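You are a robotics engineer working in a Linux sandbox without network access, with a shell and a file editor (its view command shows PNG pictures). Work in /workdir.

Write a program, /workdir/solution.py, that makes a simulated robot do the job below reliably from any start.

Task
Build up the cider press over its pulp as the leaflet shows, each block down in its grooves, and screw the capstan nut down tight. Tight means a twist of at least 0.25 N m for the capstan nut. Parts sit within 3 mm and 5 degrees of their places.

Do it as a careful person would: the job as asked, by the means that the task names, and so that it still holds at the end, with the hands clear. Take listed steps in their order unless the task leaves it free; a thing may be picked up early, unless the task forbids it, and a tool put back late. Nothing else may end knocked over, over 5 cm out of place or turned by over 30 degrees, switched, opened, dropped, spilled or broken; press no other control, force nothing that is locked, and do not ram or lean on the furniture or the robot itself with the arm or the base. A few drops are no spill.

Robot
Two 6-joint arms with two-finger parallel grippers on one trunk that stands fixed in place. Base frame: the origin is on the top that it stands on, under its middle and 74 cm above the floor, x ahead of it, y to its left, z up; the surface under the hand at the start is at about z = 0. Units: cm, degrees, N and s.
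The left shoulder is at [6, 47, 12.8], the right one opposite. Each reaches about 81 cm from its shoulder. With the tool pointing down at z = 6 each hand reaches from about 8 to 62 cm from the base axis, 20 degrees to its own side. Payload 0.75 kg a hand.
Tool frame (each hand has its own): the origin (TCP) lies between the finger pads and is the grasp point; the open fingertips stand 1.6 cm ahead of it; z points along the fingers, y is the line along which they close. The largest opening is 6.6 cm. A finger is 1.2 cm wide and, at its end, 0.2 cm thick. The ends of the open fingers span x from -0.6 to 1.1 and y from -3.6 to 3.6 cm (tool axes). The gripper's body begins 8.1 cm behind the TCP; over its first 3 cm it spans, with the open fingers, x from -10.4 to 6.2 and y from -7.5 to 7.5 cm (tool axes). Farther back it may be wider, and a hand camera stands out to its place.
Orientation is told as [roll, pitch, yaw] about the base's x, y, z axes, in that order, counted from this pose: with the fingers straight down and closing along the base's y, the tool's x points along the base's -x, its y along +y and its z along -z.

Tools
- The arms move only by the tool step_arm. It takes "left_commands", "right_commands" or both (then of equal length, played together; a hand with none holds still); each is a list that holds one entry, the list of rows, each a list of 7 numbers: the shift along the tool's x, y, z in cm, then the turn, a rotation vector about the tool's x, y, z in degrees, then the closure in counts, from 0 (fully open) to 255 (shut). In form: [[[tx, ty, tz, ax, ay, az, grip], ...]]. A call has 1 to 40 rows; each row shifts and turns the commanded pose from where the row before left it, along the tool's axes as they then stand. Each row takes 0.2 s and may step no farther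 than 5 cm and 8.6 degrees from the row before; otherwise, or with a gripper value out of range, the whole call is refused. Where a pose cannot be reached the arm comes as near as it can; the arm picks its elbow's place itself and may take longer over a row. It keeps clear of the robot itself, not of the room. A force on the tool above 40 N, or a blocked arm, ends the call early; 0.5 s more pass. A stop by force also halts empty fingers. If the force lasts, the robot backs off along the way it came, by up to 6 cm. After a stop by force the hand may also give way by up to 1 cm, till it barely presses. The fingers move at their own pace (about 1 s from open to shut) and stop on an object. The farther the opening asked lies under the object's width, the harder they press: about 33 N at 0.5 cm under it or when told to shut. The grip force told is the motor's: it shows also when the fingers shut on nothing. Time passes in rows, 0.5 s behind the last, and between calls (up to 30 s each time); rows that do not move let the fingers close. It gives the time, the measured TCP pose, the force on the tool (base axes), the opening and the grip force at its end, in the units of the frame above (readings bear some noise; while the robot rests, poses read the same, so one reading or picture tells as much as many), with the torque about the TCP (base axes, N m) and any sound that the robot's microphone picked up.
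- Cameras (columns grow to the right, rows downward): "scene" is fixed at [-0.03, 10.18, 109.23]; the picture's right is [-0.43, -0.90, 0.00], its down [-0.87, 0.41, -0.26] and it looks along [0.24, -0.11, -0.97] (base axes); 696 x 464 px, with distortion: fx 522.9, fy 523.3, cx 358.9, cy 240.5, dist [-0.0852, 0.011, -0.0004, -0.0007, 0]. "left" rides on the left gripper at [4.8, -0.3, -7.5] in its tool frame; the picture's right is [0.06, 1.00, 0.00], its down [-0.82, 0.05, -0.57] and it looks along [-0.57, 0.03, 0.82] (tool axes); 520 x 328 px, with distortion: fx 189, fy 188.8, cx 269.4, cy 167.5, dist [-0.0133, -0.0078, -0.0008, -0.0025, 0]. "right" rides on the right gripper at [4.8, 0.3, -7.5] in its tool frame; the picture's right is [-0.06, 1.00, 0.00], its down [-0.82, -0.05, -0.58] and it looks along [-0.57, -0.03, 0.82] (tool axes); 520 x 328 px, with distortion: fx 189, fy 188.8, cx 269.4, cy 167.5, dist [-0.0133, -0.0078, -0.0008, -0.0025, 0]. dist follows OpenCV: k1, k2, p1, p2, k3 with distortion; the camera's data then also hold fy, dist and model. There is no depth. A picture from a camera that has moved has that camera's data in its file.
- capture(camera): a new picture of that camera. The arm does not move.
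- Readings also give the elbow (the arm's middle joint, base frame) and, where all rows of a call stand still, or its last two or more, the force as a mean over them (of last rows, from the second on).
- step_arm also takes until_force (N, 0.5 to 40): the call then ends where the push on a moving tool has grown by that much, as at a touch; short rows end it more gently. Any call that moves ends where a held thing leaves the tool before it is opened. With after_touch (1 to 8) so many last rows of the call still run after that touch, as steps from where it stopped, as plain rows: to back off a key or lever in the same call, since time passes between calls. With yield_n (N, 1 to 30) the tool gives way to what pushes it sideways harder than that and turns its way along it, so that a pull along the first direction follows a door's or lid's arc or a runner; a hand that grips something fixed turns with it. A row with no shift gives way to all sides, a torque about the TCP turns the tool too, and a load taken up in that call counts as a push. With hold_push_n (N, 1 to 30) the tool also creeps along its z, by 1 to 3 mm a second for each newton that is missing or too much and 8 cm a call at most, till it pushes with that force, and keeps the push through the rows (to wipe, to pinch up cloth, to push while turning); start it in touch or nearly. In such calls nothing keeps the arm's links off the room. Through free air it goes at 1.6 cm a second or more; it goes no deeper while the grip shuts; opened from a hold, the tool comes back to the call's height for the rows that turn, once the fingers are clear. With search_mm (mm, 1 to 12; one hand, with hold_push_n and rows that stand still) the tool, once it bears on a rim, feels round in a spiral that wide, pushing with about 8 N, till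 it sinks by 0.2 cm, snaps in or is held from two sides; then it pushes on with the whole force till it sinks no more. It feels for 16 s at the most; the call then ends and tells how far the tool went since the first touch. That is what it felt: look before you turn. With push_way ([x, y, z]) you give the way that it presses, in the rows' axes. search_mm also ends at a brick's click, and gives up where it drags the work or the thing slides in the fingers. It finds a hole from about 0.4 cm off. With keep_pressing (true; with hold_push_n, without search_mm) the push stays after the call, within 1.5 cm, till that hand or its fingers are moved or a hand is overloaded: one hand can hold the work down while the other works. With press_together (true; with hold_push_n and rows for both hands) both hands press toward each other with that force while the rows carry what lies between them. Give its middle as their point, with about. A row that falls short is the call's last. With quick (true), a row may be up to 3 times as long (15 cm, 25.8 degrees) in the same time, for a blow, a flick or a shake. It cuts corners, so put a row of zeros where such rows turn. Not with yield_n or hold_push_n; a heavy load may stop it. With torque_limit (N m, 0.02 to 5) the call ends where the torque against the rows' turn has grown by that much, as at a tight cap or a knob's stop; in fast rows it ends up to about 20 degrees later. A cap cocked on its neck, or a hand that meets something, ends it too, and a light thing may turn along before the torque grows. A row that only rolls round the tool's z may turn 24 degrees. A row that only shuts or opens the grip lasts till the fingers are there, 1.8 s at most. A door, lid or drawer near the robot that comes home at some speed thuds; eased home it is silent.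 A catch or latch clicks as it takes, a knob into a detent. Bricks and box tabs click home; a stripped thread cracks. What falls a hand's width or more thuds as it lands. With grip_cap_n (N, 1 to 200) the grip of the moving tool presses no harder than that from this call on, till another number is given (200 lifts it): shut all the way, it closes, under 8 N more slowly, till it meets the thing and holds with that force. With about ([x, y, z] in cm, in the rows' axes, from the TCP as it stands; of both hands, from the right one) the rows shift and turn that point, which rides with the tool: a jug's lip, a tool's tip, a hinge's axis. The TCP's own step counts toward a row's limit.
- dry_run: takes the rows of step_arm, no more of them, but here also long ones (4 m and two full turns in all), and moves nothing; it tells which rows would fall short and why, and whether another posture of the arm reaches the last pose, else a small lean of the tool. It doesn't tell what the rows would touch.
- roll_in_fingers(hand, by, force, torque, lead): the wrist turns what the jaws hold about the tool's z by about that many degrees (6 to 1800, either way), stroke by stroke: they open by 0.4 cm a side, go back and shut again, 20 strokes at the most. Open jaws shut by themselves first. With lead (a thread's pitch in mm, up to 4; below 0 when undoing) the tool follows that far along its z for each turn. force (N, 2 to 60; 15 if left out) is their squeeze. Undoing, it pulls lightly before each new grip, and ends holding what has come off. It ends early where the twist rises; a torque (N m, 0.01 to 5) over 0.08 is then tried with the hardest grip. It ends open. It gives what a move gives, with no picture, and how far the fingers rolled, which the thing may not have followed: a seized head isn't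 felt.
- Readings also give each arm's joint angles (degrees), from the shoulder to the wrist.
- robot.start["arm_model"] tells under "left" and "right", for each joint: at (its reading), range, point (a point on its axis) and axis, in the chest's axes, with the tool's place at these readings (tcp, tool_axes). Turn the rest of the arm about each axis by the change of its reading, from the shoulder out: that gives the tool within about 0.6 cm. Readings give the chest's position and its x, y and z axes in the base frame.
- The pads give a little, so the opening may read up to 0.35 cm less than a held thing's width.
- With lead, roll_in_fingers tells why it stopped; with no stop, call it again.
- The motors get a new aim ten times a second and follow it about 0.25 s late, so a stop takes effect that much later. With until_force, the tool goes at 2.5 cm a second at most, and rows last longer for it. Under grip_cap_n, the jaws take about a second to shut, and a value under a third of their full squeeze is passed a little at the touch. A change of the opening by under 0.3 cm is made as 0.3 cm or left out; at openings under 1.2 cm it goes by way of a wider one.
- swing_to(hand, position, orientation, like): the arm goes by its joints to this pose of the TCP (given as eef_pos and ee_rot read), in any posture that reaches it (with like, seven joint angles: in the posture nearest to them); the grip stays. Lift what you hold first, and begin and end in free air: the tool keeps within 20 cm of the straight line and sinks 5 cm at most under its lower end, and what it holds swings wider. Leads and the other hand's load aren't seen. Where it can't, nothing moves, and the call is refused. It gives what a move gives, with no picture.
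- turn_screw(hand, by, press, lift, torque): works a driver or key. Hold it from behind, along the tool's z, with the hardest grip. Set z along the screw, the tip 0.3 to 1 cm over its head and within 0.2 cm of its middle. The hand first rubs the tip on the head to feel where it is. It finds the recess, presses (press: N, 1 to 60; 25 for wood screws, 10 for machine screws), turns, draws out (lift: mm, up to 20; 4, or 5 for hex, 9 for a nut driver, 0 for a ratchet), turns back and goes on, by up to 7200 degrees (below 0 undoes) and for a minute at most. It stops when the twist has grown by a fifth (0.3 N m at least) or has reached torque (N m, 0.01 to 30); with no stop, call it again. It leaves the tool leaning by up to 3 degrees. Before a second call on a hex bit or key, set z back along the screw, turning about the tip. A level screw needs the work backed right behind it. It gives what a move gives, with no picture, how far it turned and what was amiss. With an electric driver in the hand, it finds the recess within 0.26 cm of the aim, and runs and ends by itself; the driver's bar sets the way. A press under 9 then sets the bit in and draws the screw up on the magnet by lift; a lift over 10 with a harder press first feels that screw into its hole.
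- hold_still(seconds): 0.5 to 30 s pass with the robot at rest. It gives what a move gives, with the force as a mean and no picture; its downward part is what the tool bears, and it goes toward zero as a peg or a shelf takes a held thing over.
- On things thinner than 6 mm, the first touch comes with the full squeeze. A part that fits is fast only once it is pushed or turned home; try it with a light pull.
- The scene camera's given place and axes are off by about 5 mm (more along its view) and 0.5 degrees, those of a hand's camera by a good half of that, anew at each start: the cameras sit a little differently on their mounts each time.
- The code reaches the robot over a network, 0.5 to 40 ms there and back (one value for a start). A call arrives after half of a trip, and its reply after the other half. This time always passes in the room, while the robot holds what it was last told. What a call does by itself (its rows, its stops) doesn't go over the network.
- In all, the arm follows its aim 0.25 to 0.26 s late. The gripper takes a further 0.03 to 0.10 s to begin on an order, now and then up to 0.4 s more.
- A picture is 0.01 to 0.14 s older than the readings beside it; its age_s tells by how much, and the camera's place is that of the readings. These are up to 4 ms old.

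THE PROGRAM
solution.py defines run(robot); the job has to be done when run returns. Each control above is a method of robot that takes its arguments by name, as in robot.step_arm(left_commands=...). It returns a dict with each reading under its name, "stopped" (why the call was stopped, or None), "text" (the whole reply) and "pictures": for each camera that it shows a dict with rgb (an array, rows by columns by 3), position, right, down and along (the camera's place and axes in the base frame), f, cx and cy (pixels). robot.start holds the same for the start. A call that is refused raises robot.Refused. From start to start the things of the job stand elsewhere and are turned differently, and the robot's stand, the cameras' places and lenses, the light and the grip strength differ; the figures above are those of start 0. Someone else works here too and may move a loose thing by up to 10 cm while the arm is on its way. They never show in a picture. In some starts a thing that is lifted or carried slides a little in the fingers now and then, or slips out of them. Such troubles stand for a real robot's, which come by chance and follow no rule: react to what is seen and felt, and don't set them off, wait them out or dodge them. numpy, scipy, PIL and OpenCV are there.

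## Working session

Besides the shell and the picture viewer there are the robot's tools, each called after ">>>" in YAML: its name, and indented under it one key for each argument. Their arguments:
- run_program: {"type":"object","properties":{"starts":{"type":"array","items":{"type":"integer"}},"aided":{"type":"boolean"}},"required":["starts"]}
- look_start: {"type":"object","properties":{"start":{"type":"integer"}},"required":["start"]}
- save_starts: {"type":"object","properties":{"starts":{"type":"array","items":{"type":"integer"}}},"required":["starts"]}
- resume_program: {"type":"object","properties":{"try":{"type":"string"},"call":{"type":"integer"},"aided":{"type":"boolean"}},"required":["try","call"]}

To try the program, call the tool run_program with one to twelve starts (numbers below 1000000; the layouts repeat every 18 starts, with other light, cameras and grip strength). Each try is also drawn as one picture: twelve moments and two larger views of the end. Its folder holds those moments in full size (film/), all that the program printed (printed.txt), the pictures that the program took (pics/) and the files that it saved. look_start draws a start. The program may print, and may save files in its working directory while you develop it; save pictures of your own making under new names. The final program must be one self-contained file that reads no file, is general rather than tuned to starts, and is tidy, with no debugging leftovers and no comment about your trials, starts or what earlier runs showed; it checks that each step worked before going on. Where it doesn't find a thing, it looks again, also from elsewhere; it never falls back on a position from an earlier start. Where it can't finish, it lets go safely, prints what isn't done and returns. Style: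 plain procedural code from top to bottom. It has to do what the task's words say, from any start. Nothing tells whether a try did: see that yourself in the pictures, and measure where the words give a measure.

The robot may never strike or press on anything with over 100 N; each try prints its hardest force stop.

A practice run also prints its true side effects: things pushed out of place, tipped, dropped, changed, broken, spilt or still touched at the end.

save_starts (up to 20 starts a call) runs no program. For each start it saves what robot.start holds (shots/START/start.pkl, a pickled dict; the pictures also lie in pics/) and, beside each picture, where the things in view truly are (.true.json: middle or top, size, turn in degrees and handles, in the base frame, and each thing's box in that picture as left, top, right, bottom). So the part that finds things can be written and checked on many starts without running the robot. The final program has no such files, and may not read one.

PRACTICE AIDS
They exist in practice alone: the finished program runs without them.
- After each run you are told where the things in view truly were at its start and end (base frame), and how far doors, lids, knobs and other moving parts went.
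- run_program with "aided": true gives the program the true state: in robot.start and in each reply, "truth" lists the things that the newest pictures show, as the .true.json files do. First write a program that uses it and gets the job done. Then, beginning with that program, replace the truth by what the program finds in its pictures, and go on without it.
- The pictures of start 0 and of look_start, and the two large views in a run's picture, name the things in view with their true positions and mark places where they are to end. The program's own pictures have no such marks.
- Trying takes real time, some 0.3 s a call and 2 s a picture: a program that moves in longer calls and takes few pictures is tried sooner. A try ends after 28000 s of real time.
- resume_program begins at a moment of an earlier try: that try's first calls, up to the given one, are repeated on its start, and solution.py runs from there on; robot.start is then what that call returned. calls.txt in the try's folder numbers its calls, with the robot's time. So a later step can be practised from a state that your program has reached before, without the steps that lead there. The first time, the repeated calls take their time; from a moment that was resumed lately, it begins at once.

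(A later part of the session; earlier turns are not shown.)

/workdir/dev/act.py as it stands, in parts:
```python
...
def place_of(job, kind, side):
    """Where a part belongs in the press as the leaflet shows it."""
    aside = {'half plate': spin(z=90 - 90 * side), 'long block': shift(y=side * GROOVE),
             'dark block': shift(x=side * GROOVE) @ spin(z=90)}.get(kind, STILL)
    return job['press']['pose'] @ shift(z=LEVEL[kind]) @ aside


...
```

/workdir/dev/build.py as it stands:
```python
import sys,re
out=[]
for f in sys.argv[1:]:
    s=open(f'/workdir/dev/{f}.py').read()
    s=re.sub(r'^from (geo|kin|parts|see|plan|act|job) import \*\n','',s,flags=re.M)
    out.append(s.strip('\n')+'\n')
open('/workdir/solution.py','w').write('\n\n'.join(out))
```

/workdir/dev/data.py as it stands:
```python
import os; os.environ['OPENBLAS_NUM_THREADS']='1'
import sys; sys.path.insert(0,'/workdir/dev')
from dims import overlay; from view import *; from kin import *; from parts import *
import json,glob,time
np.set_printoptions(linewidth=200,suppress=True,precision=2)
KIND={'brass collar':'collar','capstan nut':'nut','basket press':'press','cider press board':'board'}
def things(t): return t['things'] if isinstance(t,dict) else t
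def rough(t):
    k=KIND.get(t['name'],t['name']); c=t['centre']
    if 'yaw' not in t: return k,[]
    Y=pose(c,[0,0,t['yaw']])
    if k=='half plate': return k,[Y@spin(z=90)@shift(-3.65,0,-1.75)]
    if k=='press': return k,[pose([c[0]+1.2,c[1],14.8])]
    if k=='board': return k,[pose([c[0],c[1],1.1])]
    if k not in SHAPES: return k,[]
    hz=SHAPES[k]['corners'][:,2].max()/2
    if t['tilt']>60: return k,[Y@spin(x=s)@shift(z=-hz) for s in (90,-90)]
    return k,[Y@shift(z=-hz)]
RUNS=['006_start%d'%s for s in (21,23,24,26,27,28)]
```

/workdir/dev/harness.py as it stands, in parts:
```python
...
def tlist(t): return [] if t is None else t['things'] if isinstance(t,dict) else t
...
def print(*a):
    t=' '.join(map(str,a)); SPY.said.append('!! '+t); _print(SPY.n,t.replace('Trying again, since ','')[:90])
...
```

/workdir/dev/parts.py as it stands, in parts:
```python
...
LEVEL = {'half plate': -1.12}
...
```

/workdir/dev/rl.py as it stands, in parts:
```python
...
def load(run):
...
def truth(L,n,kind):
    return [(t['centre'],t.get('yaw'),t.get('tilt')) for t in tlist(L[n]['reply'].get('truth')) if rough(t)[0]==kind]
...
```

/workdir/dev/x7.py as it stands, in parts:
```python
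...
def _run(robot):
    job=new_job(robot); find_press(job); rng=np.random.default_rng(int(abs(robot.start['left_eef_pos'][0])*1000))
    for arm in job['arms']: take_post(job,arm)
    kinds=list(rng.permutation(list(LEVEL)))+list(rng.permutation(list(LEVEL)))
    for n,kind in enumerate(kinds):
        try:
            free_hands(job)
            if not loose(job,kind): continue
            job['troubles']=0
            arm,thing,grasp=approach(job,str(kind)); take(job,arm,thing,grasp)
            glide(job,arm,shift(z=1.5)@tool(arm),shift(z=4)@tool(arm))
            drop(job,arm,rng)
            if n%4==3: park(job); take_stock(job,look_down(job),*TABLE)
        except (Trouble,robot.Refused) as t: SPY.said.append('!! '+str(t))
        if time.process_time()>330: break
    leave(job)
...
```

>>> run_program:
  starts: [72,73,74,76,78,79,80,82,83,85]
  aided: true

```text
start 72: the program ran to its end; ended at 72 s after 18 calls; force stops 0; side effects: none; picture: runs/024_start72/film.png
truly, at the start (base frame, cm): half plate middle [23.6, 19.9, 2.9], turned -9.0 degrees; half plate middle [40.9, 21.9, 2.9], turned 91.0 degrees; long block middle [22.0, -29.1, 2.4], turned -52.0 degrees; long block middle [48.1, -30.9, 2.4], turned 178.0 degrees; dark block middle [15.9, -15.8, 1.3], turned -87.0 degrees; dark block middle [47.3, -15.8, 2.4], turned -57.0 degrees; thrust bar middle [31.0, 35.0, 2.7], turned 0.0 degrees; brass collar middle [38.0, -30.5, 2.4], turned -90.0 degrees; capstan nut middle [27.2, -38.9, 2.3], turned 70.0 degrees; yellow t-shirt middle [42.8, 60.9, 3.3], its own corners (two of the hem, then the upper outer ends) [[41.3, 56.5, 0.1], [40.9, 62.0, 0.1], [40.9, 70.8, 0.1], [48.0, 56.4, 0.1]], the middle of its top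 edge [43.0, 63.9, 5.7], 19% lying open; basket press middle [32.8, 0.5, 11.9], turned -90.0 degrees; cider press board middle [34.0, 0.5, 1.3], turned -90.0 degrees
truly, at the end (base frame, cm): half plate middle [23.6, 19.9, 2.9], turned -9.0 degrees; half plate middle [40.9, 21.9, 2.9], turned 91.0 degrees; long block middle [22.0, -29.1, 2.4], turned -52.0 degrees; long block middle [48.1, -30.9, 2.4], turned 178.0 degrees; dark block middle [15.9, -15.8, 1.3], turned -87.0 degrees; dark block middle [47.3, -15.8, 2.4], turned -57.0 degrees; thrust bar middle [31.0, 35.0, 2.7], turned 0.0 degrees; brass collar middle [37.6, -22.8, 1.4], turned 34.0 degrees; capstan nut middle [27.2, -38.9, 2.3], turned 70.0 degrees; basket press middle [32.8, 0.5, 11.9], turned -90.0 degrees; cider press board middle [34.0, 0.5, 1.3], turned -90.0 degrees; cider press leaflet middle [62.9, 3.4, 13.3], turned -88.0 degrees
17 ^^^^^^^^^^
  File "solution.py", line 1334, in goals_for
    seats = [seat(job, kind, side) for side in (1, -1)[:COUNT[kind]]]
             ~~~~^^^^^^^^^^^^^^^^^
  File "solution.py", line 1322, in seat
    along = unit(ends[0] - ends[1])
                 ~~~~^^^
IndexError: list index out of range

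calls 18 cpu 45

start 73: the program ran to its end; ended at 96 s after 24 calls; force stops 0; side effects: none; picture: runs/024_start73/film.png
truly, at the start (base frame, cm): half plate middle [22.3, 19.5, 2.9], turned -117.0 degrees; half plate middle [39.2, 22.0, 2.9], turned -90.0 degrees; long block middle [26.5, -15.5, 2.4], turned 0.0 degrees; long block middle [45.6, -24.8, 2.4], turned 109.0 degrees; dark block middle [25.9, -30.3, 2.4], turned 89.0 degrees; dark block middle [40.0, -15.5, 2.4], turned 0.0 degrees; thrust bar middle [31.0, 35.0, 2.7], turned 0.0 degrees; brass collar middle [38.0, -30.5, 2.4], turned -90.0 degrees; capstan nut middle [20.2, -33.1, 2.3], turned -94.0 degrees; basket press middle [32.8, 0.5, 11.9], turned -90.0 degrees; cider press board middle [34.0, 0.5, 1.3], turned -90.0 degrees; cider press leaflet middle [62.9, 10.4, 13.3], turned -91.0 degrees
truly, at the end (base frame, cm): half plate middle [23.7, 11.4, 2.9], turned -95.0 degrees; half plate middle [39.2, 22.0, 2.9], turned -90.0 degrees; long block middle [26.5, -15.5, 2.4], turned 0.0 degrees; long block middle [45.6, -24.8, 2.4], turned 109.0 degrees; dark block middle [25.9, -30.3, 2.4], turned 89.0 degrees; dark block middle [40.0, -15.5, 2.4], turned 0.0 degrees; thrust bar middle [31.0, 35.0, 2.7], turned 0.0 degrees; brass collar middle [38.0, -30.5, 2.4], turned -90.0 degrees; capstan nut middle [20.2, -33.1, 2.3], turned -94.0 degrees; basket press middle [32.8, 0.5, 11.9], turned -90.0 degrees; cider press board middle [34.0, 0.5, 1.3], turned -90.0 degrees; cider press leaflet middle [62.9, 10.4, 13.3], turned -91.0 degrees
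23 ^^^^^^^^^^
  File "solution.py", line 1334, in goals_for
    seats = [seat(job, kind, side) for side in (1, -1)[:COUNT[kind]]]
             ~~~~^^^^^^^^^^^^^^^^^
  File "solution.py", line 1322, in seat
    along = unit(ends[0] - ends[1])
                 ~~~~^^^
IndexError: list index out of range

calls 24 cpu 55

start 74: the program ran to its end; ended at 42 s after 8 calls; force stops 0; side effects: none; picture: runs/024_start74/film.png
truly, at the start (base frame, cm): half plate middle [21.5, 23.1, 2.9], turned -116.0 degrees; half plate middle [39.2, 22.0, 2.9], turned -90.0 degrees; long block middle [24.8, -14.1, 2.4], turned -9.0 degrees; long block middle [46.7, -25.4, 2.4], turned -18.0 degrees; dark block middle [24.4, -30.2, 2.4], turned -70.0 degrees; dark block middle [41.7, -15.2, 2.4], turned 136.0 degrees; thrust bar middle [31.0, 35.0, 2.7], turned 0.0 degrees; brass collar middle [38.0, -30.5, 2.4], turned -90.0 degrees; capstan nut middle [26.2, -41.2, 1.7], turned 64.0 degrees; basket press middle [32.8, 0.5, 11.9], turned -90.0 degrees; cider press board middle [34.0, 0.5, 1.3], turned -90.0 degrees; cider press leaflet middle [63.0, 10.9, 13.3], turned -92.0 degrees
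truly, at the end (base frame, cm): half plate middle [21.5, 23.1, 2.9], turned -116.0 degrees; half plate middle [39.2, 22.0, 2.9], turned -90.0 degrees; long block middle [24.8, -14.1, 2.4], turned -9.0 degrees; long block middle [46.7, -25.4, 2.4], turned -18.0 degrees; dark block middle [24.4, -30.2, 2.4], turned -70.0 degrees; dark block middle [41.7, -15.2, 2.4], turned 136.0 degrees; thrust bar middle [31.0, 35.0, 2.7], turned 0.0 degrees; brass collar middle [38.0, -30.5, 2.4], turned -90.0 degrees; capstan nut middle [26.2, -41.2, 1.7], turned 64.0 degrees; basket press middle [32.8, 0.5, 11.9], turned -90.0 degrees; cider press board middle [34.0, 0.5, 1.3], turned -90.0 degrees; cider press leaflet middle [63.0, 10.9, 13.3], turned -92.0 degrees
7 ^^^^^^^^^^
  File "solution.py", line 1334, in goals_for
    seats = [seat(job, kind, side) for side in (1, -1)[:COUNT[kind]]]
             ~~~~^^^^^^^^^^^^^^^^^
  File "solution.py", line 1322, in seat
    along = unit(ends[0] - ends[1])
                 ~~~~^^^
IndexError: list index out of range

calls 8 cpu 26

start 76: the program ran to its end; ended at 104 s after 25 calls; force stops 0; side effects: none; picture: runs/024_start76/film.png
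truly, at the start (base frame, cm): half plate middle [18.9, 22.5, 2.9], turned 8.0 degrees; half plate middle [39.2, 22.0, 2.9], turned -90.0 degrees; long block middle [25.2, -20.9, 2.4], turned 148.0 degrees; long block middle [43.0, -28.0, 2.4], turned -84.0 degrees; dark block middle [25.3, -27.2, 2.4], turned -6.0 degrees; dark block middle [43.4, -13.4, 2.4], turned -24.0 degrees; thrust bar middle [31.0, 35.0, 2.7], turned 0.0 degrees; brass collar middle [38.0, -30.5, 2.4], turned -90.0 degrees; capstan nut middle [26.4, -36.9, 2.3], turned -156.0 degrees; basket press middle [32.8, 0.5, 11.9], turned -90.0 degrees; cider press board middle [34.0, 0.5, 1.3], turned -90.0 degrees; cider press leaflet middle [63.2, -2.0, 13.3], turned -97.0 degrees
truly, at the end (base frame, cm): half plate middle [19.0, 22.5, 2.9], turned 8.0 degrees; half plate middle [39.2, 22.0, 2.9], turned -90.0 degrees; long block middle [23.0, -18.3, 2.4], turned 167.0 degrees; long block middle [43.0, -28.0, 2.4], turned -84.0 degrees; dark block middle [22.0, -32.3, 2.4], turned -64.0 degrees; dark block middle [43.4, -13.4, 2.4], turned -24.0 degrees; thrust bar middle [31.0, 35.0, 2.7], turned 0.0 degrees; brass collar middle [38.0, -30.5, 2.4], turned -90.0 degrees; capstan nut middle [30.9, -22.1, 2.3], turned -91.0 degrees; basket press middle [32.8, 0.5, 11.9], turned -90.0 degrees; cider press board middle [34.0, 0.5, 1.3], turned -90.0 degrees; cider press leaflet middle [63.2, -2.0, 13.3], turned -97.0 degrees
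24 ^^^^^^^^^^
  File "solution.py", line 1334, in goals_for
    seats = [seat(job, kind, side) for side in (1, -1)[:COUNT[kind]]]
             ~~~~^^^^^^^^^^^^^^^^^
  File "solution.py", line 1322, in seat
    along = unit(ends[0] - ends[1])
                 ~~~~^^^
IndexError: list index out of range

calls 25 cpu 67

start 78: the program ran to its end; ended at 49 s after 8 calls; force stops 0; side effects: none; picture: runs/024_start78/film.png
truly, at the start (base frame, cm): half plate middle [18.5, 21.6, 2.8], turned 16.0 degrees; half plate middle [42.2, 20.8, 2.9], turned 42.0 degrees; long block middle [24.4, -14.3, 2.4], turned 10.0 degrees; long block middle [49.3, -26.0, 2.4], turned -163.0 degrees; dark block middle [24.5, -38.4, 2.4], turned 87.0 degrees; dark block middle [45.2, -17.4, 2.4], turned -33.0 degrees; thrust bar middle [31.0, 35.0, 2.7], turned 0.0 degrees; brass collar middle [38.0, -30.5, 2.4], turned -90.0 degrees; capstan nut middle [16.9, -2.7, 1.4], turned 88.0 degrees; basket press middle [32.8, 0.5, 11.9], turned -90.0 degrees; cider press board middle [34.0, 0.5, 1.3], turned -90.0 degrees; cider press leaflet middle [63.4, 4.3, 13.3], turned -92.0 degrees
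truly, at the end (base frame, cm): half plate middle [18.5, 21.6, 2.8], turned 16.0 degrees; half plate middle [42.2, 20.8, 2.9], turned 42.0 degrees; long block middle [24.4, -14.3, 2.4], turned 10.0 degrees; long block middle [49.3, -26.0, 2.4], turned -163.0 degrees; dark block middle [24.5, -38.4, 2.4], turned 87.0 degrees; dark block middle [45.2, -17.4, 2.4], turned -33.0 degrees; thrust bar middle [31.0, 35.0, 2.7], turned 0.0 degrees; brass collar middle [38.0, -30.5, 2.4], turned -90.0 degrees; capstan nut middle [16.9, -2.7, 1.4], turned 88.0 degrees; basket press middle [32.8, 0.5, 11.9], turned -90.0 degrees; cider press board middle [34.0, 0.5, 1.3], turned -90.0 degrees; cider press leaflet middle [63.4, 4.3, 13.3], turned -92.0 degrees
7 ^^^^^^^^^^
  File "solution.py", line 1334, in goals_for
    seats = [seat(job, kind, side) for side in (1, -1)[:COUNT[kind]]]
             ~~~~^^^^^^^^^^^^^^^^^
  File "solution.py", line 1322, in seat
    along = unit(ends[0] - ends[1])
                 ~~~~^^^
IndexError: list index out of range

calls 8 cpu 33

start 79: the program ran to its end; ended at 89 s after 23 calls; force stops 0; side effects: none; picture: runs/024_start79/film.png
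truly, at the start (base frame, cm): half plate middle [17.8, 20.9, 2.7], turned 152.0 degrees; half plate middle [39.2, 22.0, 2.9], turned -90.0 degrees; long block middle [26.5, -15.5, 2.4], turned 0.0 degrees; long block middle [28.8, -38.0, 2.4], turned 180.0 degrees; dark block middle [19.1, -21.4, 2.4], turned -166.0 degrees; dark block middle [40.0, -15.5, 2.4], turned 0.0 degrees; thrust bar middle [31.0, 35.0, 2.7], turned 0.0 degrees; brass collar middle [38.0, -30.5, 2.4], turned -90.0 degrees; capstan nut middle [27.0, -31.5, 2.3], turned -90.0 degrees; basket press middle [32.8, 0.5, 11.9], turned -90.0 degrees; cider press board middle [34.0, 0.5, 1.3], turned -90.0 degrees; cider press leaflet middle [65.4, 0.8, 13.3], turned -89.0 degrees
truly, at the end (base frame, cm): half plate middle [25.6, 10.4, 2.9], turned -155.0 degrees; half plate middle [39.2, 22.0, 2.9], turned -90.0 degrees; long block middle [26.5, -15.5, 2.4], turned 0.0 degrees; long block middle [28.8, -38.0, 2.4], turned 180.0 degrees; dark block middle [19.1, -21.4, 2.4], turned -166.0 degrees; dark block middle [40.0, -15.5, 2.4], turned 0.0 degrees; thrust bar middle [31.0, 35.0, 2.7], turned 0.0 degrees; brass collar middle [38.0, -30.5, 2.4], turned -90.0 degrees; capstan nut middle [27.0, -31.5, 2.3], turned -90.0 degrees; basket press middle [32.8, 0.5, 11.9], turned -90.0 degrees; cider press board middle [34.0, 0.5, 1.3], turned -90.0 degrees; cider press leaflet middle [65.4, 0.8, 13.3], turned -89.0 degrees
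22 ^^^^^^^^^^
  File "solution.py", line 1334, in goals_for
    seats = [seat(job, kind, side) for side in (1, -1)[:COUNT[kind]]]
             ~~~~^^^^^^^^^^^^^^^^^
  File "solution.py", line 1322, in seat
    along = unit(ends[0] - ends[1])
                 ~~~~^^^
IndexError: list index out of range

calls 23 cpu 53

start 80: the program ran to its end; ended at 97 s after 23 calls; force stops 0; side effects: none; picture: runs/024_start80/film.png
truly, at the start (base frame, cm): half plate middle [17.0, 24.4, 2.6], turned -157.0 degrees; half plate middle [43.5, 21.5, 2.9], turned -170.0 degrees; long block middle [26.7, -24.6, 2.4], turned -32.0 degrees; long block middle [47.9, -27.5, 2.4], turned -110.0 degrees; dark block middle [16.6, -24.7, 1.9], turned -113.0 degrees; dark block middle [46.9, -15.0, 2.4], turned -149.0 degrees; thrust bar middle [31.0, 35.0, 2.7], turned 0.0 degrees; brass collar middle [38.0, -30.5, 2.4], turned -90.0 degrees; capstan nut middle [17.5, -35.1, 1.7], turned -17.0 degrees; basket press middle [32.8, 0.5, 11.9], turned -90.0 degrees; cider press board middle [34.0, 0.5, 1.3], turned -90.0 degrees; cider press leaflet middle [63.1, 7.2, 13.3], turned -91.0 degrees
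truly, at the end (base frame, cm): half plate middle [17.0, 24.4, 2.6], turned -157.0 degrees; half plate middle [43.5, 21.5, 2.9], turned -170.0 degrees; long block middle [26.7, -24.6, 2.4], turned -32.0 degrees; long block middle [47.9, -27.5, 2.4], turned -110.0 degrees; dark block middle [16.6, -24.7, 1.9], turned -113.0 degrees; dark block middle [46.9, -15.0, 2.4], turned -149.0 degrees; thrust bar middle [31.0, 35.0, 2.7], turned 0.0 degrees; brass collar middle [37.7, -26.0, 1.4], turned -63.0 degrees; capstan nut middle [17.5, -35.1, 1.7], turned -17.0 degrees; basket press middle [32.8, 0.5, 11.9], turned -90.0 degrees; cider press board middle [34.0, 0.5, 1.3], turned -90.0 degrees; cider press leaflet middle [63.1, 7.2, 13.3], turned -91.0 degrees
22 ^^^^^^^^^^
  File "solution.py", line 1334, in goals_for
    seats = [seat(job, kind, side) for side in (1, -1)[:COUNT[kind]]]
             ~~~~^^^^^^^^^^^^^^^^^
  File "solution.py", line 1322, in seat
    along = unit(ends[0] - ends[1])
                 ~~~~^^^
IndexError: list index out of range

calls 23 cpu 64

start 82: the program ran to its end; ended at 37 s after 8 calls; force stops 0; side effects: none; picture: runs/024_start82/film.png
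truly, at the start (base frame, cm): half plate middle [18.3, 22.6, 2.7], turned -105.0 degrees; half plate middle [42.6, 14.9, 2.9], turned 56.0 degrees; long block middle [20.0, -20.8, 2.4], turned -145.0 degrees; long block middle [43.5, -28.3, 2.4], turned -15.0 degrees; dark block middle [24.8, -33.0, 2.4], turned -95.0 degrees; dark block middle [39.5, -18.8, 2.4], turned -27.0 degrees; thrust bar middle [31.0, 30.0, 2.7], turned 0.0 degrees; brass collar middle [38.0, -35.5, 2.4], turned -90.0 degrees; capstan nut middle [17.4, -35.7, 1.7], turned -61.0 degrees; basket press middle [32.8, -4.5, 11.9], turned -90.0 degrees; yellow t-shirt middle [42.8, 55.9, 3.3], its own corners (two of the hem, then the upper outer ends) [[41.3, 51.5, 0.1], [40.9, 57.0, 0.1], [40.9, 65.8, 0.1], [48.0, 51.4, 0.1]], the middle of its top edge [43.0, 58.9, 5.7], 19% lying open; cider press board middle [34.0, -4.5, 1.3], turned -90.0 degrees; cider press leaflet middle [62.2, -10.8, 13.3], turned -92.0 degrees
truly, at the end (base frame, cm): half plate middle [18.3, 22.6, 2.7], turned -105.0 degrees; half plate middle [42.6, 14.9, 2.9], turned 56.0 degrees; long block middle [20.0, -20.8, 2.4], turned -145.0 degrees; long block middle [43.5, -28.3, 2.4], turned -15.0 degrees; dark block middle [24.8, -33.0, 2.4], turned -95.0 degrees; dark block middle [39.5, -18.8, 2.4], turned -27.0 degrees; thrust bar middle [31.0, 30.0, 2.7], turned 0.0 degrees; brass collar middle [38.0, -35.5, 2.4], turned -90.0 degrees; capstan nut middle [17.4, -35.7, 1.7], turned -61.0 degrees; basket press middle [32.8, -4.5, 11.9], turned -90.0 degrees; cider press board middle [34.0, -4.5, 1.3], turned -90.0 degrees; cider press leaflet middle [62.2, -10.8, 13.3], turned -92.0 degrees
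7 ^^^^^^^^^^
  File "solution.py", line 1334, in goals_for
    seats = [seat(job, kind, side) for side in (1, -1)[:COUNT[kind]]]
             ~~~~^^^^^^^^^^^^^^^^^
  File "solution.py", line 1322, in seat
    along = unit(ends[0] - ends[1])
                 ~~~~^^^
IndexError: list index out of range

calls 8 cpu 25

start 83: the program ran to its end; ended at 37 s after 8 calls; force stops 0; side effects: none; picture: runs/024_start83/film.png
truly, at the start (base frame, cm): half plate middle [18.8, 23.0, 2.8], turned -60.0 degrees; half plate middle [42.0, 16.9, 2.9], turned 174.0 degrees; long block middle [19.3, -15.7, 2.4], turned 178.0 degrees; long block middle [41.0, -37.4, 2.4], turned 146.0 degrees; dark block middle [26.5, -22.0, 2.4], turned 0.0 degrees; dark block middle [37.7, -19.7, 2.4], turned 58.0 degrees; thrust bar middle [31.0, 35.0, 2.7], turned 0.0 degrees; brass collar middle [38.0, -30.5, 2.4], turned -90.0 degrees; capstan nut middle [22.0, -29.4, 2.3], turned -75.0 degrees; basket press middle [32.8, 0.5, 11.9], turned -90.0 degrees; cider press board middle [34.0, 0.5, 1.3], turned -90.0 degrees; cider press leaflet middle [65.4, 7.5, 13.3], turned -89.0 degrees
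truly, at the end (base frame, cm): half plate middle [18.8, 23.0, 2.8], turned -60.0 degrees; half plate middle [42.0, 16.9, 2.9], turned 174.0 degrees; long block middle [19.3, -15.7, 2.4], turned 178.0 degrees; long block middle [41.0, -37.4, 2.4], turned 146.0 degrees; dark block middle [26.5, -22.0, 2.4], turned 0.0 degrees; dark block middle [37.7, -19.7, 2.4], turned 58.0 degrees; thrust bar middle [31.0, 35.0, 2.7], turned 0.0 degrees; brass collar middle [38.0, -30.5, 2.4], turned -90.0 degrees; capstan nut middle [22.0, -29.4, 2.3], turned -75.0 degrees; basket press middle [32.8, 0.5, 11.9], turned -90.0 degrees; cider press board middle [34.0, 0.5, 1.3], turned -90.0 degrees; cider press leaflet middle [65.4, 7.5, 13.3], turned -89.0 degrees
7 ^^^^^^^^^^
  File "solution.py", line 1334, in goals_for
    seats = [seat(job, kind, side) for side in (1, -1)[:COUNT[kind]]]
             ~~~~^^^^^^^^^^^^^^^^^
  File "solution.py", line 1322, in seat
    along = unit(ends[0] - ends[1])
                 ~~~~^^^
IndexError: list index out of range

calls 8 cpu 21

start 85: the program ran to its end; ended at 47 s after 8 calls; force stops 0; side effects: none; picture: runs/024_start85/film.png
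truly, at the start (base frame, cm): half plate middle [20.5, 23.9, 2.9], turned -164.0 degrees; half plate middle [39.7, 20.5, 2.9], turned -135.0 degrees; long block middle [26.8, -13.6, 2.4], turned 0.0 degrees; long block middle [43.8, -28.7, 2.4], turned -105.0 degrees; dark block middle [26.5, -22.0, 2.4], turned 0.0 degrees; dark block middle [40.0, -15.5, 2.4], turned 0.0 degrees; thrust bar middle [31.0, 35.0, 2.7], turned 0.0 degrees; brass collar middle [38.0, -30.5, 2.4], turned -90.0 degrees; capstan nut middle [19.6, -29.7, 2.3], turned -7.0 degrees; basket press middle [32.8, 0.5, 11.9], turned -90.0 degrees; cider press board middle [34.0, 0.5, 1.3], turned -90.0 degrees; cider press leaflet middle [64.2, -2.5, 13.3], turned -88.0 degrees
truly, at the end (base frame, cm): half plate middle [20.5, 23.9, 2.9], turned -164.0 degrees; half plate middle [39.7, 20.5, 2.9], turned -135.0 degrees; long block middle [26.8, -13.6, 2.4], turned 0.0 degrees; long block middle [43.8, -28.7, 2.4], turned -105.0 degrees; dark block middle [26.5, -22.0, 2.4], turned 0.0 degrees; dark block middle [40.0, -15.5, 2.4], turned 0.0 degrees; thrust bar middle [31.0, 35.0, 2.7], turned 0.0 degrees; brass collar middle [38.0, -30.5, 2.4], turned -90.0 degrees; capstan nut middle [19.6, -29.7, 2.3], turned -7.0 degrees; basket press middle [32.8, 0.5, 11.9], turned -90.0 degrees; cider press board middle [34.0, 0.5, 1.3], turned -90.0 degrees; cider press leaflet middle [64.2, -2.5, 13.3], turned -88.0 degrees
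7 ^^^^^^^^^^
  File "solution.py", line 1334, in goals_for
    seats = [seat(job, kind, side) for side in (1, -1)[:COUNT[kind]]]
             ~~~~^^^^^^^^^^^^^^^^^
  File "solution.py", line 1322, in seat
    along = unit(ends[0] - ends[1])
                 ~~~~^^^
IndexError: list index out of range

calls 8 cpu 31
```

```bash
cd /workdir/dev; cat >> x7.py <<'E'
def seat(job,kind,side): return place_of(job,kind,side)
E
sed -i "s/kinds=list(rng.permutation(list(LEVEL)))+list(rng.permutation(list(LEVEL)))/kinds=[str(k) for _ in range(3) for k in rng.permutation(list(LEVEL))]/; s/process_time()>330/process_time()>520/; s/except (Trouble,robot.Refused) as t: SPY.said.append('!! '+str(t))/except Exception as t: SPY.said.append('!! '+repr(t))/" x7.py
python3 build.py geo kin parts see plan act job harness x7; python3 rl.py 024:76 024:79
```

```text
== 024_start76
 _run@1 DROP nut
Traceback (most recent call last):
  File "solution.py", line 1873, in run
    try: _run(SPY)
         ~~~~^^^^^
  File "solution.py", line 1901, in _run
    arm,thing,grasp=approach(job,str(kind)); take(job,arm,thing,grasp)
                    ~~~~~~~~^^^^^^^^^^^^^^^
  File "solution.py", line 1682, in approach
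    arm, grasp = choose_move(job, thing)
                 ~~~~~~~~~~~^^^^^^^^^^^^
  File "solution.py", line 1655, in choose_move
    for number, goals in enumerate(ways_on(job, thing)):
                         ~~~~~~~~~^^^^^^^^^^^^^^^^^^^^^
  File "solution.py", line 1644, in ways_on
    yield goals_for(job, thing['kind'])
          ~~~~~~~~~^^^^^^^^^^^^^^^^^^^^
  File "solution.py", line 1334, in goals_for
    seats = [seat(job, kind, side) for side in (1, -1)[:COUNT[kind]]]
             ~~~~^^^^^^^^^^^^^^^^^
  File "solution.py", line 1322, in seat
    along = unit(ends[0] - ends[1])
                 ~~~~^^^
IndexError: list index out of range
 @25
== 024_start79
 _run@1 DROP half plate
Traceback (most recent call last):
  File "solution.py", line 1873, in run
    try: _run(SPY)
         ~~~~^^^^^
  File "solution.py", line 1901, in _run
    arm,thing,grasp=approach(job,str(kind)); take(job,arm,thing,grasp)
                    ~~~~~~~~^^^^^^^^^^^^^^^
  File "solution.py", line 1682, in approach
    arm, grasp = choose_move(job, thing)
                 ~~~~~~~~~~~^^^^^^^^^^^^
  File "solution.py", line 1655, in choose_move
    for number, goals in enumerate(ways_on(job, thing)):
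                         ~~~~~~~~~^^^^^^^^^^^^^^^^^^^^^
  File "solution.py", line 1644, in ways_on
    yield goals_for(job, thing['kind'])
          ~~~~~~~~~^^^^^^^^^^^^^^^^^^^^
  File "solution.py", line 1334, in goals_for
    seats = [seat(job, kind, side) for side in (1, -1)[:COUNT[kind]]]
             ~~~~^^^^^^^^^^^^^^^^^
  File "solution.py", line 1322, in seat
    along = unit(ends[0] - ends[1])
                 ~~~~^^^
IndexError: list index out of range
 @23
```

>>> run_program:
  starts: [72,73,76,78,82,85]
  aided: true

```text
start 72: the program ran to its end; ended at 950 s after 296 calls; force stops 0; side effects: juicing thrust was dropped, not set down; juicing plate0 was dropped, not set down; juicing plate1 was dropped, not set down; juicing nut was dropped, not set down; picture: runs/025_start72/film.png
truly, at the start (base frame, cm): half plate middle [23.6, 19.9, 2.9], turned -9.0 degrees; half plate middle [40.9, 21.9, 2.9], turned 91.0 degrees; long block middle [22.0, -29.1, 2.4], turned -52.0 degrees; long block middle [48.1, -30.9, 2.4], turned 178.0 degrees; dark block middle [15.9, -15.8, 1.3], turned -87.0 degrees; dark block middle [47.3, -15.8, 2.4], turned -57.0 degrees; thrust bar middle [31.0, 35.0, 2.7], turned 0.0 degrees; brass collar middle [38.0, -30.5, 2.4], turned -90.0 degrees; capstan nut middle [27.2, -38.9, 2.3], turned 70.0 degrees; yellow t-shirt middle [42.8, 60.9, 3.3], its own corners (two of the hem, then the upper outer ends) [[41.3, 56.5, 0.1], [40.9, 62.0, 0.1], [40.9, 70.8, 0.1], [48.0, 56.4, 0.1]], the middle of its top edge [43.0, 63.9, 5.7], 19% lying open; basket press middle [32.8, 0.5, 11.9], turned -90.0 degrees; cider press board middle [34.0, 0.5, 1.3], turned -90.0 degrees
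truly, at the end (base frame, cm): half plate middle [26.7, 13.1, 2.9], turned 16.0 degrees; half plate middle [38.7, 16.5, 2.9], turned 77.0 degrees; long block middle [31.1, -15.6, 2.4], turned -87.0 degrees; long block middle [43.1, -19.3, 2.4], turned 163.0 degrees; dark block middle [22.7, -1.0, 2.1], turned -46.0 degrees; dark block middle [52.0, -14.6, 1.0], turned 87.0 degrees; thrust bar middle [36.0, 30.2, 1.7], turned 65.0 degrees; brass collar middle [36.0, -16.3, 1.4], turned -108.0 degrees; capstan nut middle [23.5, -14.2, 3.5], turned -29.0 degrees; yellow t-shirt middle [42.8, 60.9, 3.3], its own corners (two of the hem, then the upper outer ends) [[41.3, 56.5, 0.1], [40.9, 62.0, 0.1], [40.9, 70.8, 0.1], [48.0, 56.4, 0.1]], the middle of its top edge [43.0, 63.9, 5.7], 19% lying open
calls 296 cpu 542

start 73: the program ran to its end; ended at 896 s after 257 calls; force stops 0; side effects: juicing thrust was dropped, not set down; juicing plate0 was dropped, not set down; juicing nut was dropped, not set down; picture: runs/025_start73/film.png
truly, at the start (base frame, cm): half plate middle [22.3, 19.5, 2.9], turned -117.0 degrees; half plate middle [39.2, 22.0, 2.9], turned -90.0 degrees; long block middle [26.5, -15.5, 2.4], turned 0.0 degrees; long block middle [45.6, -24.8, 2.4], turned 109.0 degrees; dark block middle [25.9, -30.3, 2.4], turned 89.0 degrees; dark block middle [40.0, -15.5, 2.4], turned 0.0 degrees; thrust bar middle [31.0, 35.0, 2.7], turned 0.0 degrees; brass collar middle [38.0, -30.5, 2.4], turned -90.0 degrees; capstan nut middle [20.2, -33.1, 2.3], turned -94.0 degrees; basket press middle [32.8, 0.5, 11.9], turned -90.0 degrees; cider press board middle [34.0, 0.5, 1.3], turned -90.0 degrees; cider press leaflet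 middle [62.9, 10.4, 13.3], turned -91.0 degrees
truly, at the end (base frame, cm): half plate middle [16.0, 12.1, 1.4], turned 175.0 degrees; half plate middle [39.1, 22.3, 2.9], turned -43.0 degrees; long block middle [24.4, -13.2, 2.4], turned -10.0 degrees; long block middle [30.8, -19.6, 2.4], turned 134.0 degrees; dark block middle [23.8, -19.9, 2.1], turned 149.0 degrees; dark block middle [40.7, -15.5, 2.4], turned 2.0 degrees; thrust bar middle [33.5, 15.2, 1.7], turned -71.0 degrees; brass collar middle [35.4, -25.1, 1.4], turned 9.0 degrees; capstan nut middle [28.7, -38.3, 2.3], turned 154.0 degrees; yellow t-shirt middle [42.8, 60.9, 3.3], its own corners (two of the hem, then the upper outer ends) [[41.3, 56.5, 0.1], [40.9, 62.0, 0.1], [40.9, 70.8, 0.1], [48.0, 56.4, 0.1]], the middle of its top edge [43.0, 63.9, 5.7], 19% lying open
calls 257 cpu 545

start 76: the program ran to its end; ended at 811 s after 245 calls; force stops 1, the hardest at 40 N; side effects: juicing thrust was dropped, not set down; juicing plate0 was dropped, not set down; juicing nut was dropped, not set down; picture: runs/025_start76/film.png
truly, at the start (base frame, cm): half plate middle [18.9, 22.5, 2.9], turned 8.0 degrees; half plate middle [39.2, 22.0, 2.9], turned -90.0 degrees; long block middle [25.2, -20.9, 2.4], turned 148.0 degrees; long block middle [43.0, -28.0, 2.4], turned -84.0 degrees; dark block middle [25.3, -27.2, 2.4], turned -6.0 degrees; dark block middle [43.4, -13.4, 2.4], turned -24.0 degrees; thrust bar middle [31.0, 35.0, 2.7], turned 0.0 degrees; brass collar middle [38.0, -30.5, 2.4], turned -90.0 degrees; capstan nut middle [26.4, -36.9, 2.3], turned -156.0 degrees; basket press middle [32.8, 0.5, 11.9], turned -90.0 degrees; cider press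 board middle [34.0, 0.5, 1.3], turned -90.0 degrees; cider press leaflet middle [63.2, -2.0, 13.3], turned -97.0 degrees
truly, at the end (base frame, cm): half plate middle [21.0, 10.0, 2.9], turned 77.0 degrees; half plate middle [39.2, 22.0, 2.9], turned -90.0 degrees; long block middle [30.9, -15.8, 2.1], turned -142.0 degrees; long block middle [38.3, -19.3, 2.1], turned -49.0 degrees; dark block middle [40.9, -16.5, 2.1], turned -41.0 degrees; dark block middle [41.3, -8.8, 2.1], turned 31.0 degrees; thrust bar middle [32.4, 38.4, 2.3], turned -53.0 degrees; brass collar middle [36.2, -21.7, 1.4], turned -60.0 degrees; capstan nut middle [31.0, -28.6, 2.3], turned 179.0 degrees; yellow t-shirt middle [42.8, 60.9, 3.3], its own corners (two of the hem, then the upper outer ends) [[41.3, 56.5, 0.1], [40.9, 62.0, 0.1], [40.9, 70.8, 0.1], [48.0, 56.4, 0.1]], the middle of its top edge [43.0, 63.9, 5.7], 19% lying open
calls 245 cpu 466

start 78: the program ran to its end; ended at 892 s after 274 calls; force stops 1, the hardest at 43 N; side effects: juicing thrust was dropped, not set down; juicing nut was dropped, not set down; juicing plate1 was dropped, not set down; picture: runs/025_start78/film.png
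truly, at the start (base frame, cm): half plate middle [18.5, 21.6, 2.8], turned 16.0 degrees; half plate middle [42.2, 20.8, 2.9], turned 42.0 degrees; long block middle [24.4, -14.3, 2.4], turned 10.0 degrees; long block middle [49.3, -26.0, 2.4], turned -163.0 degrees; dark block middle [24.5, -38.4, 2.4], turned 87.0 degrees; dark block middle [45.2, -17.4, 2.4], turned -33.0 degrees; thrust bar middle [31.0, 35.0, 2.7], turned 0.0 degrees; brass collar middle [38.0, -30.5, 2.4], turned -90.0 degrees; capstan nut middle [16.9, -2.7, 1.4], turned 88.0 degrees; basket press middle [32.8, 0.5, 11.9], turned -90.0 degrees; cider press board middle [34.0, 0.5, 1.3], turned -90.0 degrees; cider press leaflet middle [63.4, 4.3, 13.3], turned -92.0 degrees
truly, at the end (base frame, cm): half plate middle [12.4, 24.1, 2.2], turned 18.0 degrees; half plate middle [43.8, 16.9, 2.9], turned 34.0 degrees; long block middle [27.4, -12.1, 2.1], turned -129.0 degrees; long block middle [51.1, -28.4, 1.8], turned -140.0 degrees; dark block middle [29.9, -23.1, 2.1], turned 64.0 degrees; dark block middle [38.6, -14.3, 2.4], turned -34.0 degrees; thrust bar middle [32.9, 18.5, 2.5], turned 8.0 degrees; brass collar middle [38.2, -27.3, 1.4], turned -87.0 degrees; capstan nut middle [23.8, -1.9, 2.3], turned 53.0 degrees; yellow t-shirt middle [42.8, 60.9, 3.3], its own corners (two of the hem, then the upper outer ends) [[41.3, 56.5, 0.1], [40.9, 62.0, 0.1], [40.9, 70.8, 0.1], [48.0, 56.4, 0.1]], the middle of its top edge [43.0, 63.9, 5.7], 19% lying open
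calls 274 cpu 492

start 82: the program ran to its end; ended at 893 s after 265 calls; force stops 1, the hardest at 40 N; side effects: juicing plate0 was dropped, not set down; juicing thrust was dropped, not set down; picture: runs/025_start82/film.png
truly, at the start (base frame, cm): half plate middle [18.3, 22.6, 2.7], turned -105.0 degrees; half plate middle [42.6, 14.9, 2.9], turned 56.0 degrees; long block middle [20.0, -20.8, 2.4], turned -145.0 degrees; long block middle [43.5, -28.3, 2.4], turned -15.0 degrees; dark block middle [24.8, -33.0, 2.4], turned -95.0 degrees; dark block middle [39.5, -18.8, 2.4], turned -27.0 degrees; thrust bar middle [31.0, 30.0, 2.7], turned 0.0 degrees; brass collar middle [38.0, -35.5, 2.4], turned -90.0 degrees; capstan nut middle [17.4, -35.7, 1.7], turned -61.0 degrees; basket press middle [32.8, -4.5, 11.9], turned -90.0 degrees; yellow t-shirt middle [42.8, 55.9, 3.3], its own corners (two of the hem, then the upper outer ends) [[41.3, 51.5, 0.1], [40.9, 57.0, 0.1], [40.9, 65.8, 0.1], [48.0, 51.4, 0.1]], the middle of its top edge [43.0, 58.9, 5.7], 19% lying open; cider press board middle [34.0, -4.5, 1.3], turned -90.0 degrees; cider press leaflet middle [62.2, -10.8, 13.3], turned -92.0 degrees
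truly, at the end (base frame, cm): half plate middle [24.4, 8.2, 3.5], turned -169.0 degrees; half plate middle [43.1, 14.9, 2.9], turned 60.0 degrees; long block middle [15.1, -12.2, 1.6], turned 145.0 degrees; long block middle [33.0, -17.0, 2.1], turned -35.0 degrees; dark block middle [25.1, -18.6, 2.1], turned -67.0 degrees; dark block middle [39.8, -18.6, 2.4], turned -31.0 degrees; thrust bar middle [34.3, 11.4, 1.7], turned 20.0 degrees; brass collar middle [35.4, -22.9, 1.4], turned -134.0 degrees; capstan nut middle [11.1, -33.8, 1.2], turned -101.0 degrees; yellow t-shirt middle [42.8, 55.9, 3.3], its own corners (two of the hem, then the upper outer ends) [[41.3, 51.5, 0.1], [40.9, 57.0, 0.1], [40.9, 65.8, 0.1], [48.0, 51.4, 0.1]], the middle of its top edge [43.0, 58.9, 5.7], 19% lying open
calls 265 cpu 533

start 85: the program ran to its end; ended at 870 s after 240 calls; force stops 0; side effects: juicing plate1 was dropped, not set down; juicing nut was dropped, not set down; picture: runs/025_start85/film.png
truly, at the start (base frame, cm): half plate middle [20.5, 23.9, 2.9], turned -164.0 degrees; half plate middle [39.7, 20.5, 2.9], turned -135.0 degrees; long block middle [26.8, -13.6, 2.4], turned 0.0 degrees; long block middle [43.8, -28.7, 2.4], turned -105.0 degrees; dark block middle [26.5, -22.0, 2.4], turned 0.0 degrees; dark block middle [40.0, -15.5, 2.4], turned 0.0 degrees; thrust bar middle [31.0, 35.0, 2.7], turned 0.0 degrees; brass collar middle [38.0, -30.5, 2.4], turned -90.0 degrees; capstan nut middle [19.6, -29.7, 2.3], turned -7.0 degrees; basket press middle [32.8, 0.5, 11.9], turned -90.0 degrees; cider press board middle [34.0, 0.5, 1.3], turned -90.0 degrees; cider press leaflet middle [64.2, -2.5, 13.3], turned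 -88.0 degrees
truly, at the end (base frame, cm): half plate middle [25.9, 13.0, 2.9], turned -145.0 degrees; half plate middle [42.9, 12.8, 2.9], turned -138.0 degrees; long block middle [22.5, -1.7, 2.1], turned 110.0 degrees; long block middle [43.5, -19.9, 3.5], turned -76.0 degrees; dark block middle [30.7, -19.0, 2.5], turned 53.0 degrees; dark block middle [41.2, -14.0, 2.4], turned -15.0 degrees; thrust bar middle [31.0, 35.0, 2.7], turned 0.0 degrees; brass collar middle [33.9, -18.9, 1.4], turned 33.0 degrees; capstan nut middle [27.6, -12.3, 2.3], turned -25.0 degrees; yellow t-shirt middle [42.8, 60.9, 3.3], its own corners (two of the hem, then the upper outer ends) [[41.3, 56.5, 0.1], [40.9, 62.0, 0.1], [40.9, 70.8, 0.1], [48.0, 56.4, 0.1]], the middle of its top edge [43.0, 63.9, 5.7], 19% lying open
calls 240 cpu 522
```

```bash
cd /workdir/dev; export OPENBLAS_NUM_THREADS=1; cat > q5.py <<'E'
from rl import *
import collections
out=[]
for d in sorted(glob.glob('/workdir/runs/025_start*')):
    L=load(os.path.basename(d)); s=d[-2:]
    for e in L[1:]:
        for t in e['said']:
            if t.startswith('!!'): print(s,e['n'],t[:110])
            if t.startswith('DROP'):
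                kind=t[5:]; n=e['n']; before=L[n-2]['job']; 
                a=[a for a in L[n-3]['job']['arms'] if a['load'] is not None]; 
                tcp=np.array(L[n-2]['reply'][a[0]['name']+'_eef_pos'])
                prev=[np.array(x[0]) for x in truth(L,n-3,kind) if x[0][2]<8]
                ts=[x for m in range(n,min(n+6,len(L))) if L[m]['call']=='capture' for x in tlist(L[m]['reply'].get('truth')) if rough(x)[0]==kind and all(np.linalg.norm(p-x['centre'])>0.3 for p in prev)]
                if not ts: out.append((kind,s,n,None)); continue
                x=min(ts,key=lambda x:np.linalg.norm(x['centre'][:2]-tcp[:2])); out.append((kind,s,n,x['centre'],x['tilt'],x['foot_top_z'],round(np.linalg.norm(x['centre'][:2]-tcp[:2]),1)))
for k in LEVEL:
    print(k,' '.join('%s@%d:%s'%(o[1],o[2],'?' if o[3] is None else 't%d,z%.1f,d%.0f'%(o[4],o[3][2],o[6])) for o in out if o[0]==k))
E
python3 q5.py
```

```text
72 15 !! Trouble('the collar slipped out of the right hand')
73 149 !! Trouble('the fingers shut to 0.0 cm on the collar')
76 179 !! Trouble('the thrust bar slipped out of the left hand')
76 231 !! Trouble('the right arm was stopped: stopped in row 4 (right hand): the force on the tool passed its limit a
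76 241 !! Trouble('the collar slipped out of the right hand')
78 42 !! Trouble('the dark block is not where it was')
78 102 !! Trouble('the right hand is held back')
78 272 !! Trouble('the right arm was stopped: stopped in row 2 (right hand): the force on the tool passed its limit a
82 164 !! Trouble('no hand can take the nut as it lies')
82 190 !! Trouble('the fingers shut to 0.0 cm on the collar')
82 223 !! Trouble('the left arm was stopped: stopped in row 2 (left hand): the force on the tool passed its limit at 
85 200 !! Trouble('the fingers shut to 0.0 cm on the collar')
half plate 72@41:t0,z2.9,d1 72@121:t0,z2.9,d4 72@210:t0,z2.9,d3 73@19:t0,z2.9,d3 73@162:t167,z1.4,d12 76@85:t0,z2.9,d2 76@131:t0,z2.9,d3 76@221:t0,z2.9,d7 78@33:t6,z2.2,d6 78@169:t0,z2.9,d4 78@236:t0,z2.9,d3 82@106:t8,z2.6,d4 82@139:t7,z2.7,d4 82@202:t6,z3.5,d2 85@85:t0,z2.9,d0 85@150:t0,z2.9,d0 85@187:t0,z2.9,d4
long block 72@74:t0,z2.4,d4 72@141:t0,z2.4,d1 72@259:t0,z2.4,d4 73@85:t75,z2.4,d10 73@115:t90,z2.1,d1 73@250:t180,z2.4,d5 76@49:t90,z2.1,d3 76@166:t180,z2.4,d9 76@205:t90,z2.1,d2 78@91:t90,z2.1,d2 78@184:t90,z2.1,d6 78@253:t96,z1.8,d8 82@72:t90,z2.1,d4 82@175:t108,z2.4,d4 82@235:t94,z1.6,d11 85@50:t90,z2.1,d1 85@135:t90,z2.1,d4 85@216:t86,z3.5,d5
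dark block 72@89:t90,z2.1,d2 72@106:t90,z2.1,d3 72@227:t90,z1.0,d5 73@35:t90,z2.1,d4 73@194:t90,z2.1,d3 76@34:t0,z2.4,d4 76@151:t90,z2.1,d4 76@190:t139,z3.4,d12 78@153:t90,z2.1,d3 78@221:t90,z2.1,d4 82@51:t90,z2.1,d2 82@159:t90,z2.1,d3 82@258:t90,z2.1,d4 85@18:t0,z2.4,d5 85@120:t90,z2.1,d3 85@233:t68,z2.5,d2
thrust bar 72@26:t0,z0.6,d12 72@173:t0,z1.7,d1 73@51:t0,z1.7,d1 73@130:t0,z1.7,d0 73@233:t0,z1.7,d1 76@101:t16,z2.3,d3 78@18:t0,z1.7,d1 78@114:t90,z2.5,d1 82@19:t180,z1.7,d6 82@124:t180,z1.7,d1
collar 72@188:t0,z1.4,d1 72@244:t0,z1.4,d0 73@66:t180,z1.4,d7 76@66:t0,z1.4,d1 78@75:t0,z1.4,d1 82@36:t0,z1.4,d0 85@67:t0,z1.4,d4 85@167:t180,z1.4,d5
nut 72@56:t180,z2.3,d7 72@158:t180,z2.3,d3 72@289:t90,z3.5,d4 73@100:t0,z2.3,d3 73@179:t180,z2.3,d9 73@216:t0,z2.3,d8 76@18:t0,z2.3,d1 76@116:t180,z2.3,d7 78@52:t26,z1.7,d4 78@132:t0,z1.2,d3 78@204:t0,z2.3,d8 82@90:t180,z1.2,d7 85@33:t180,z2.3,d1 85@102:t180,z2.3,d2
```

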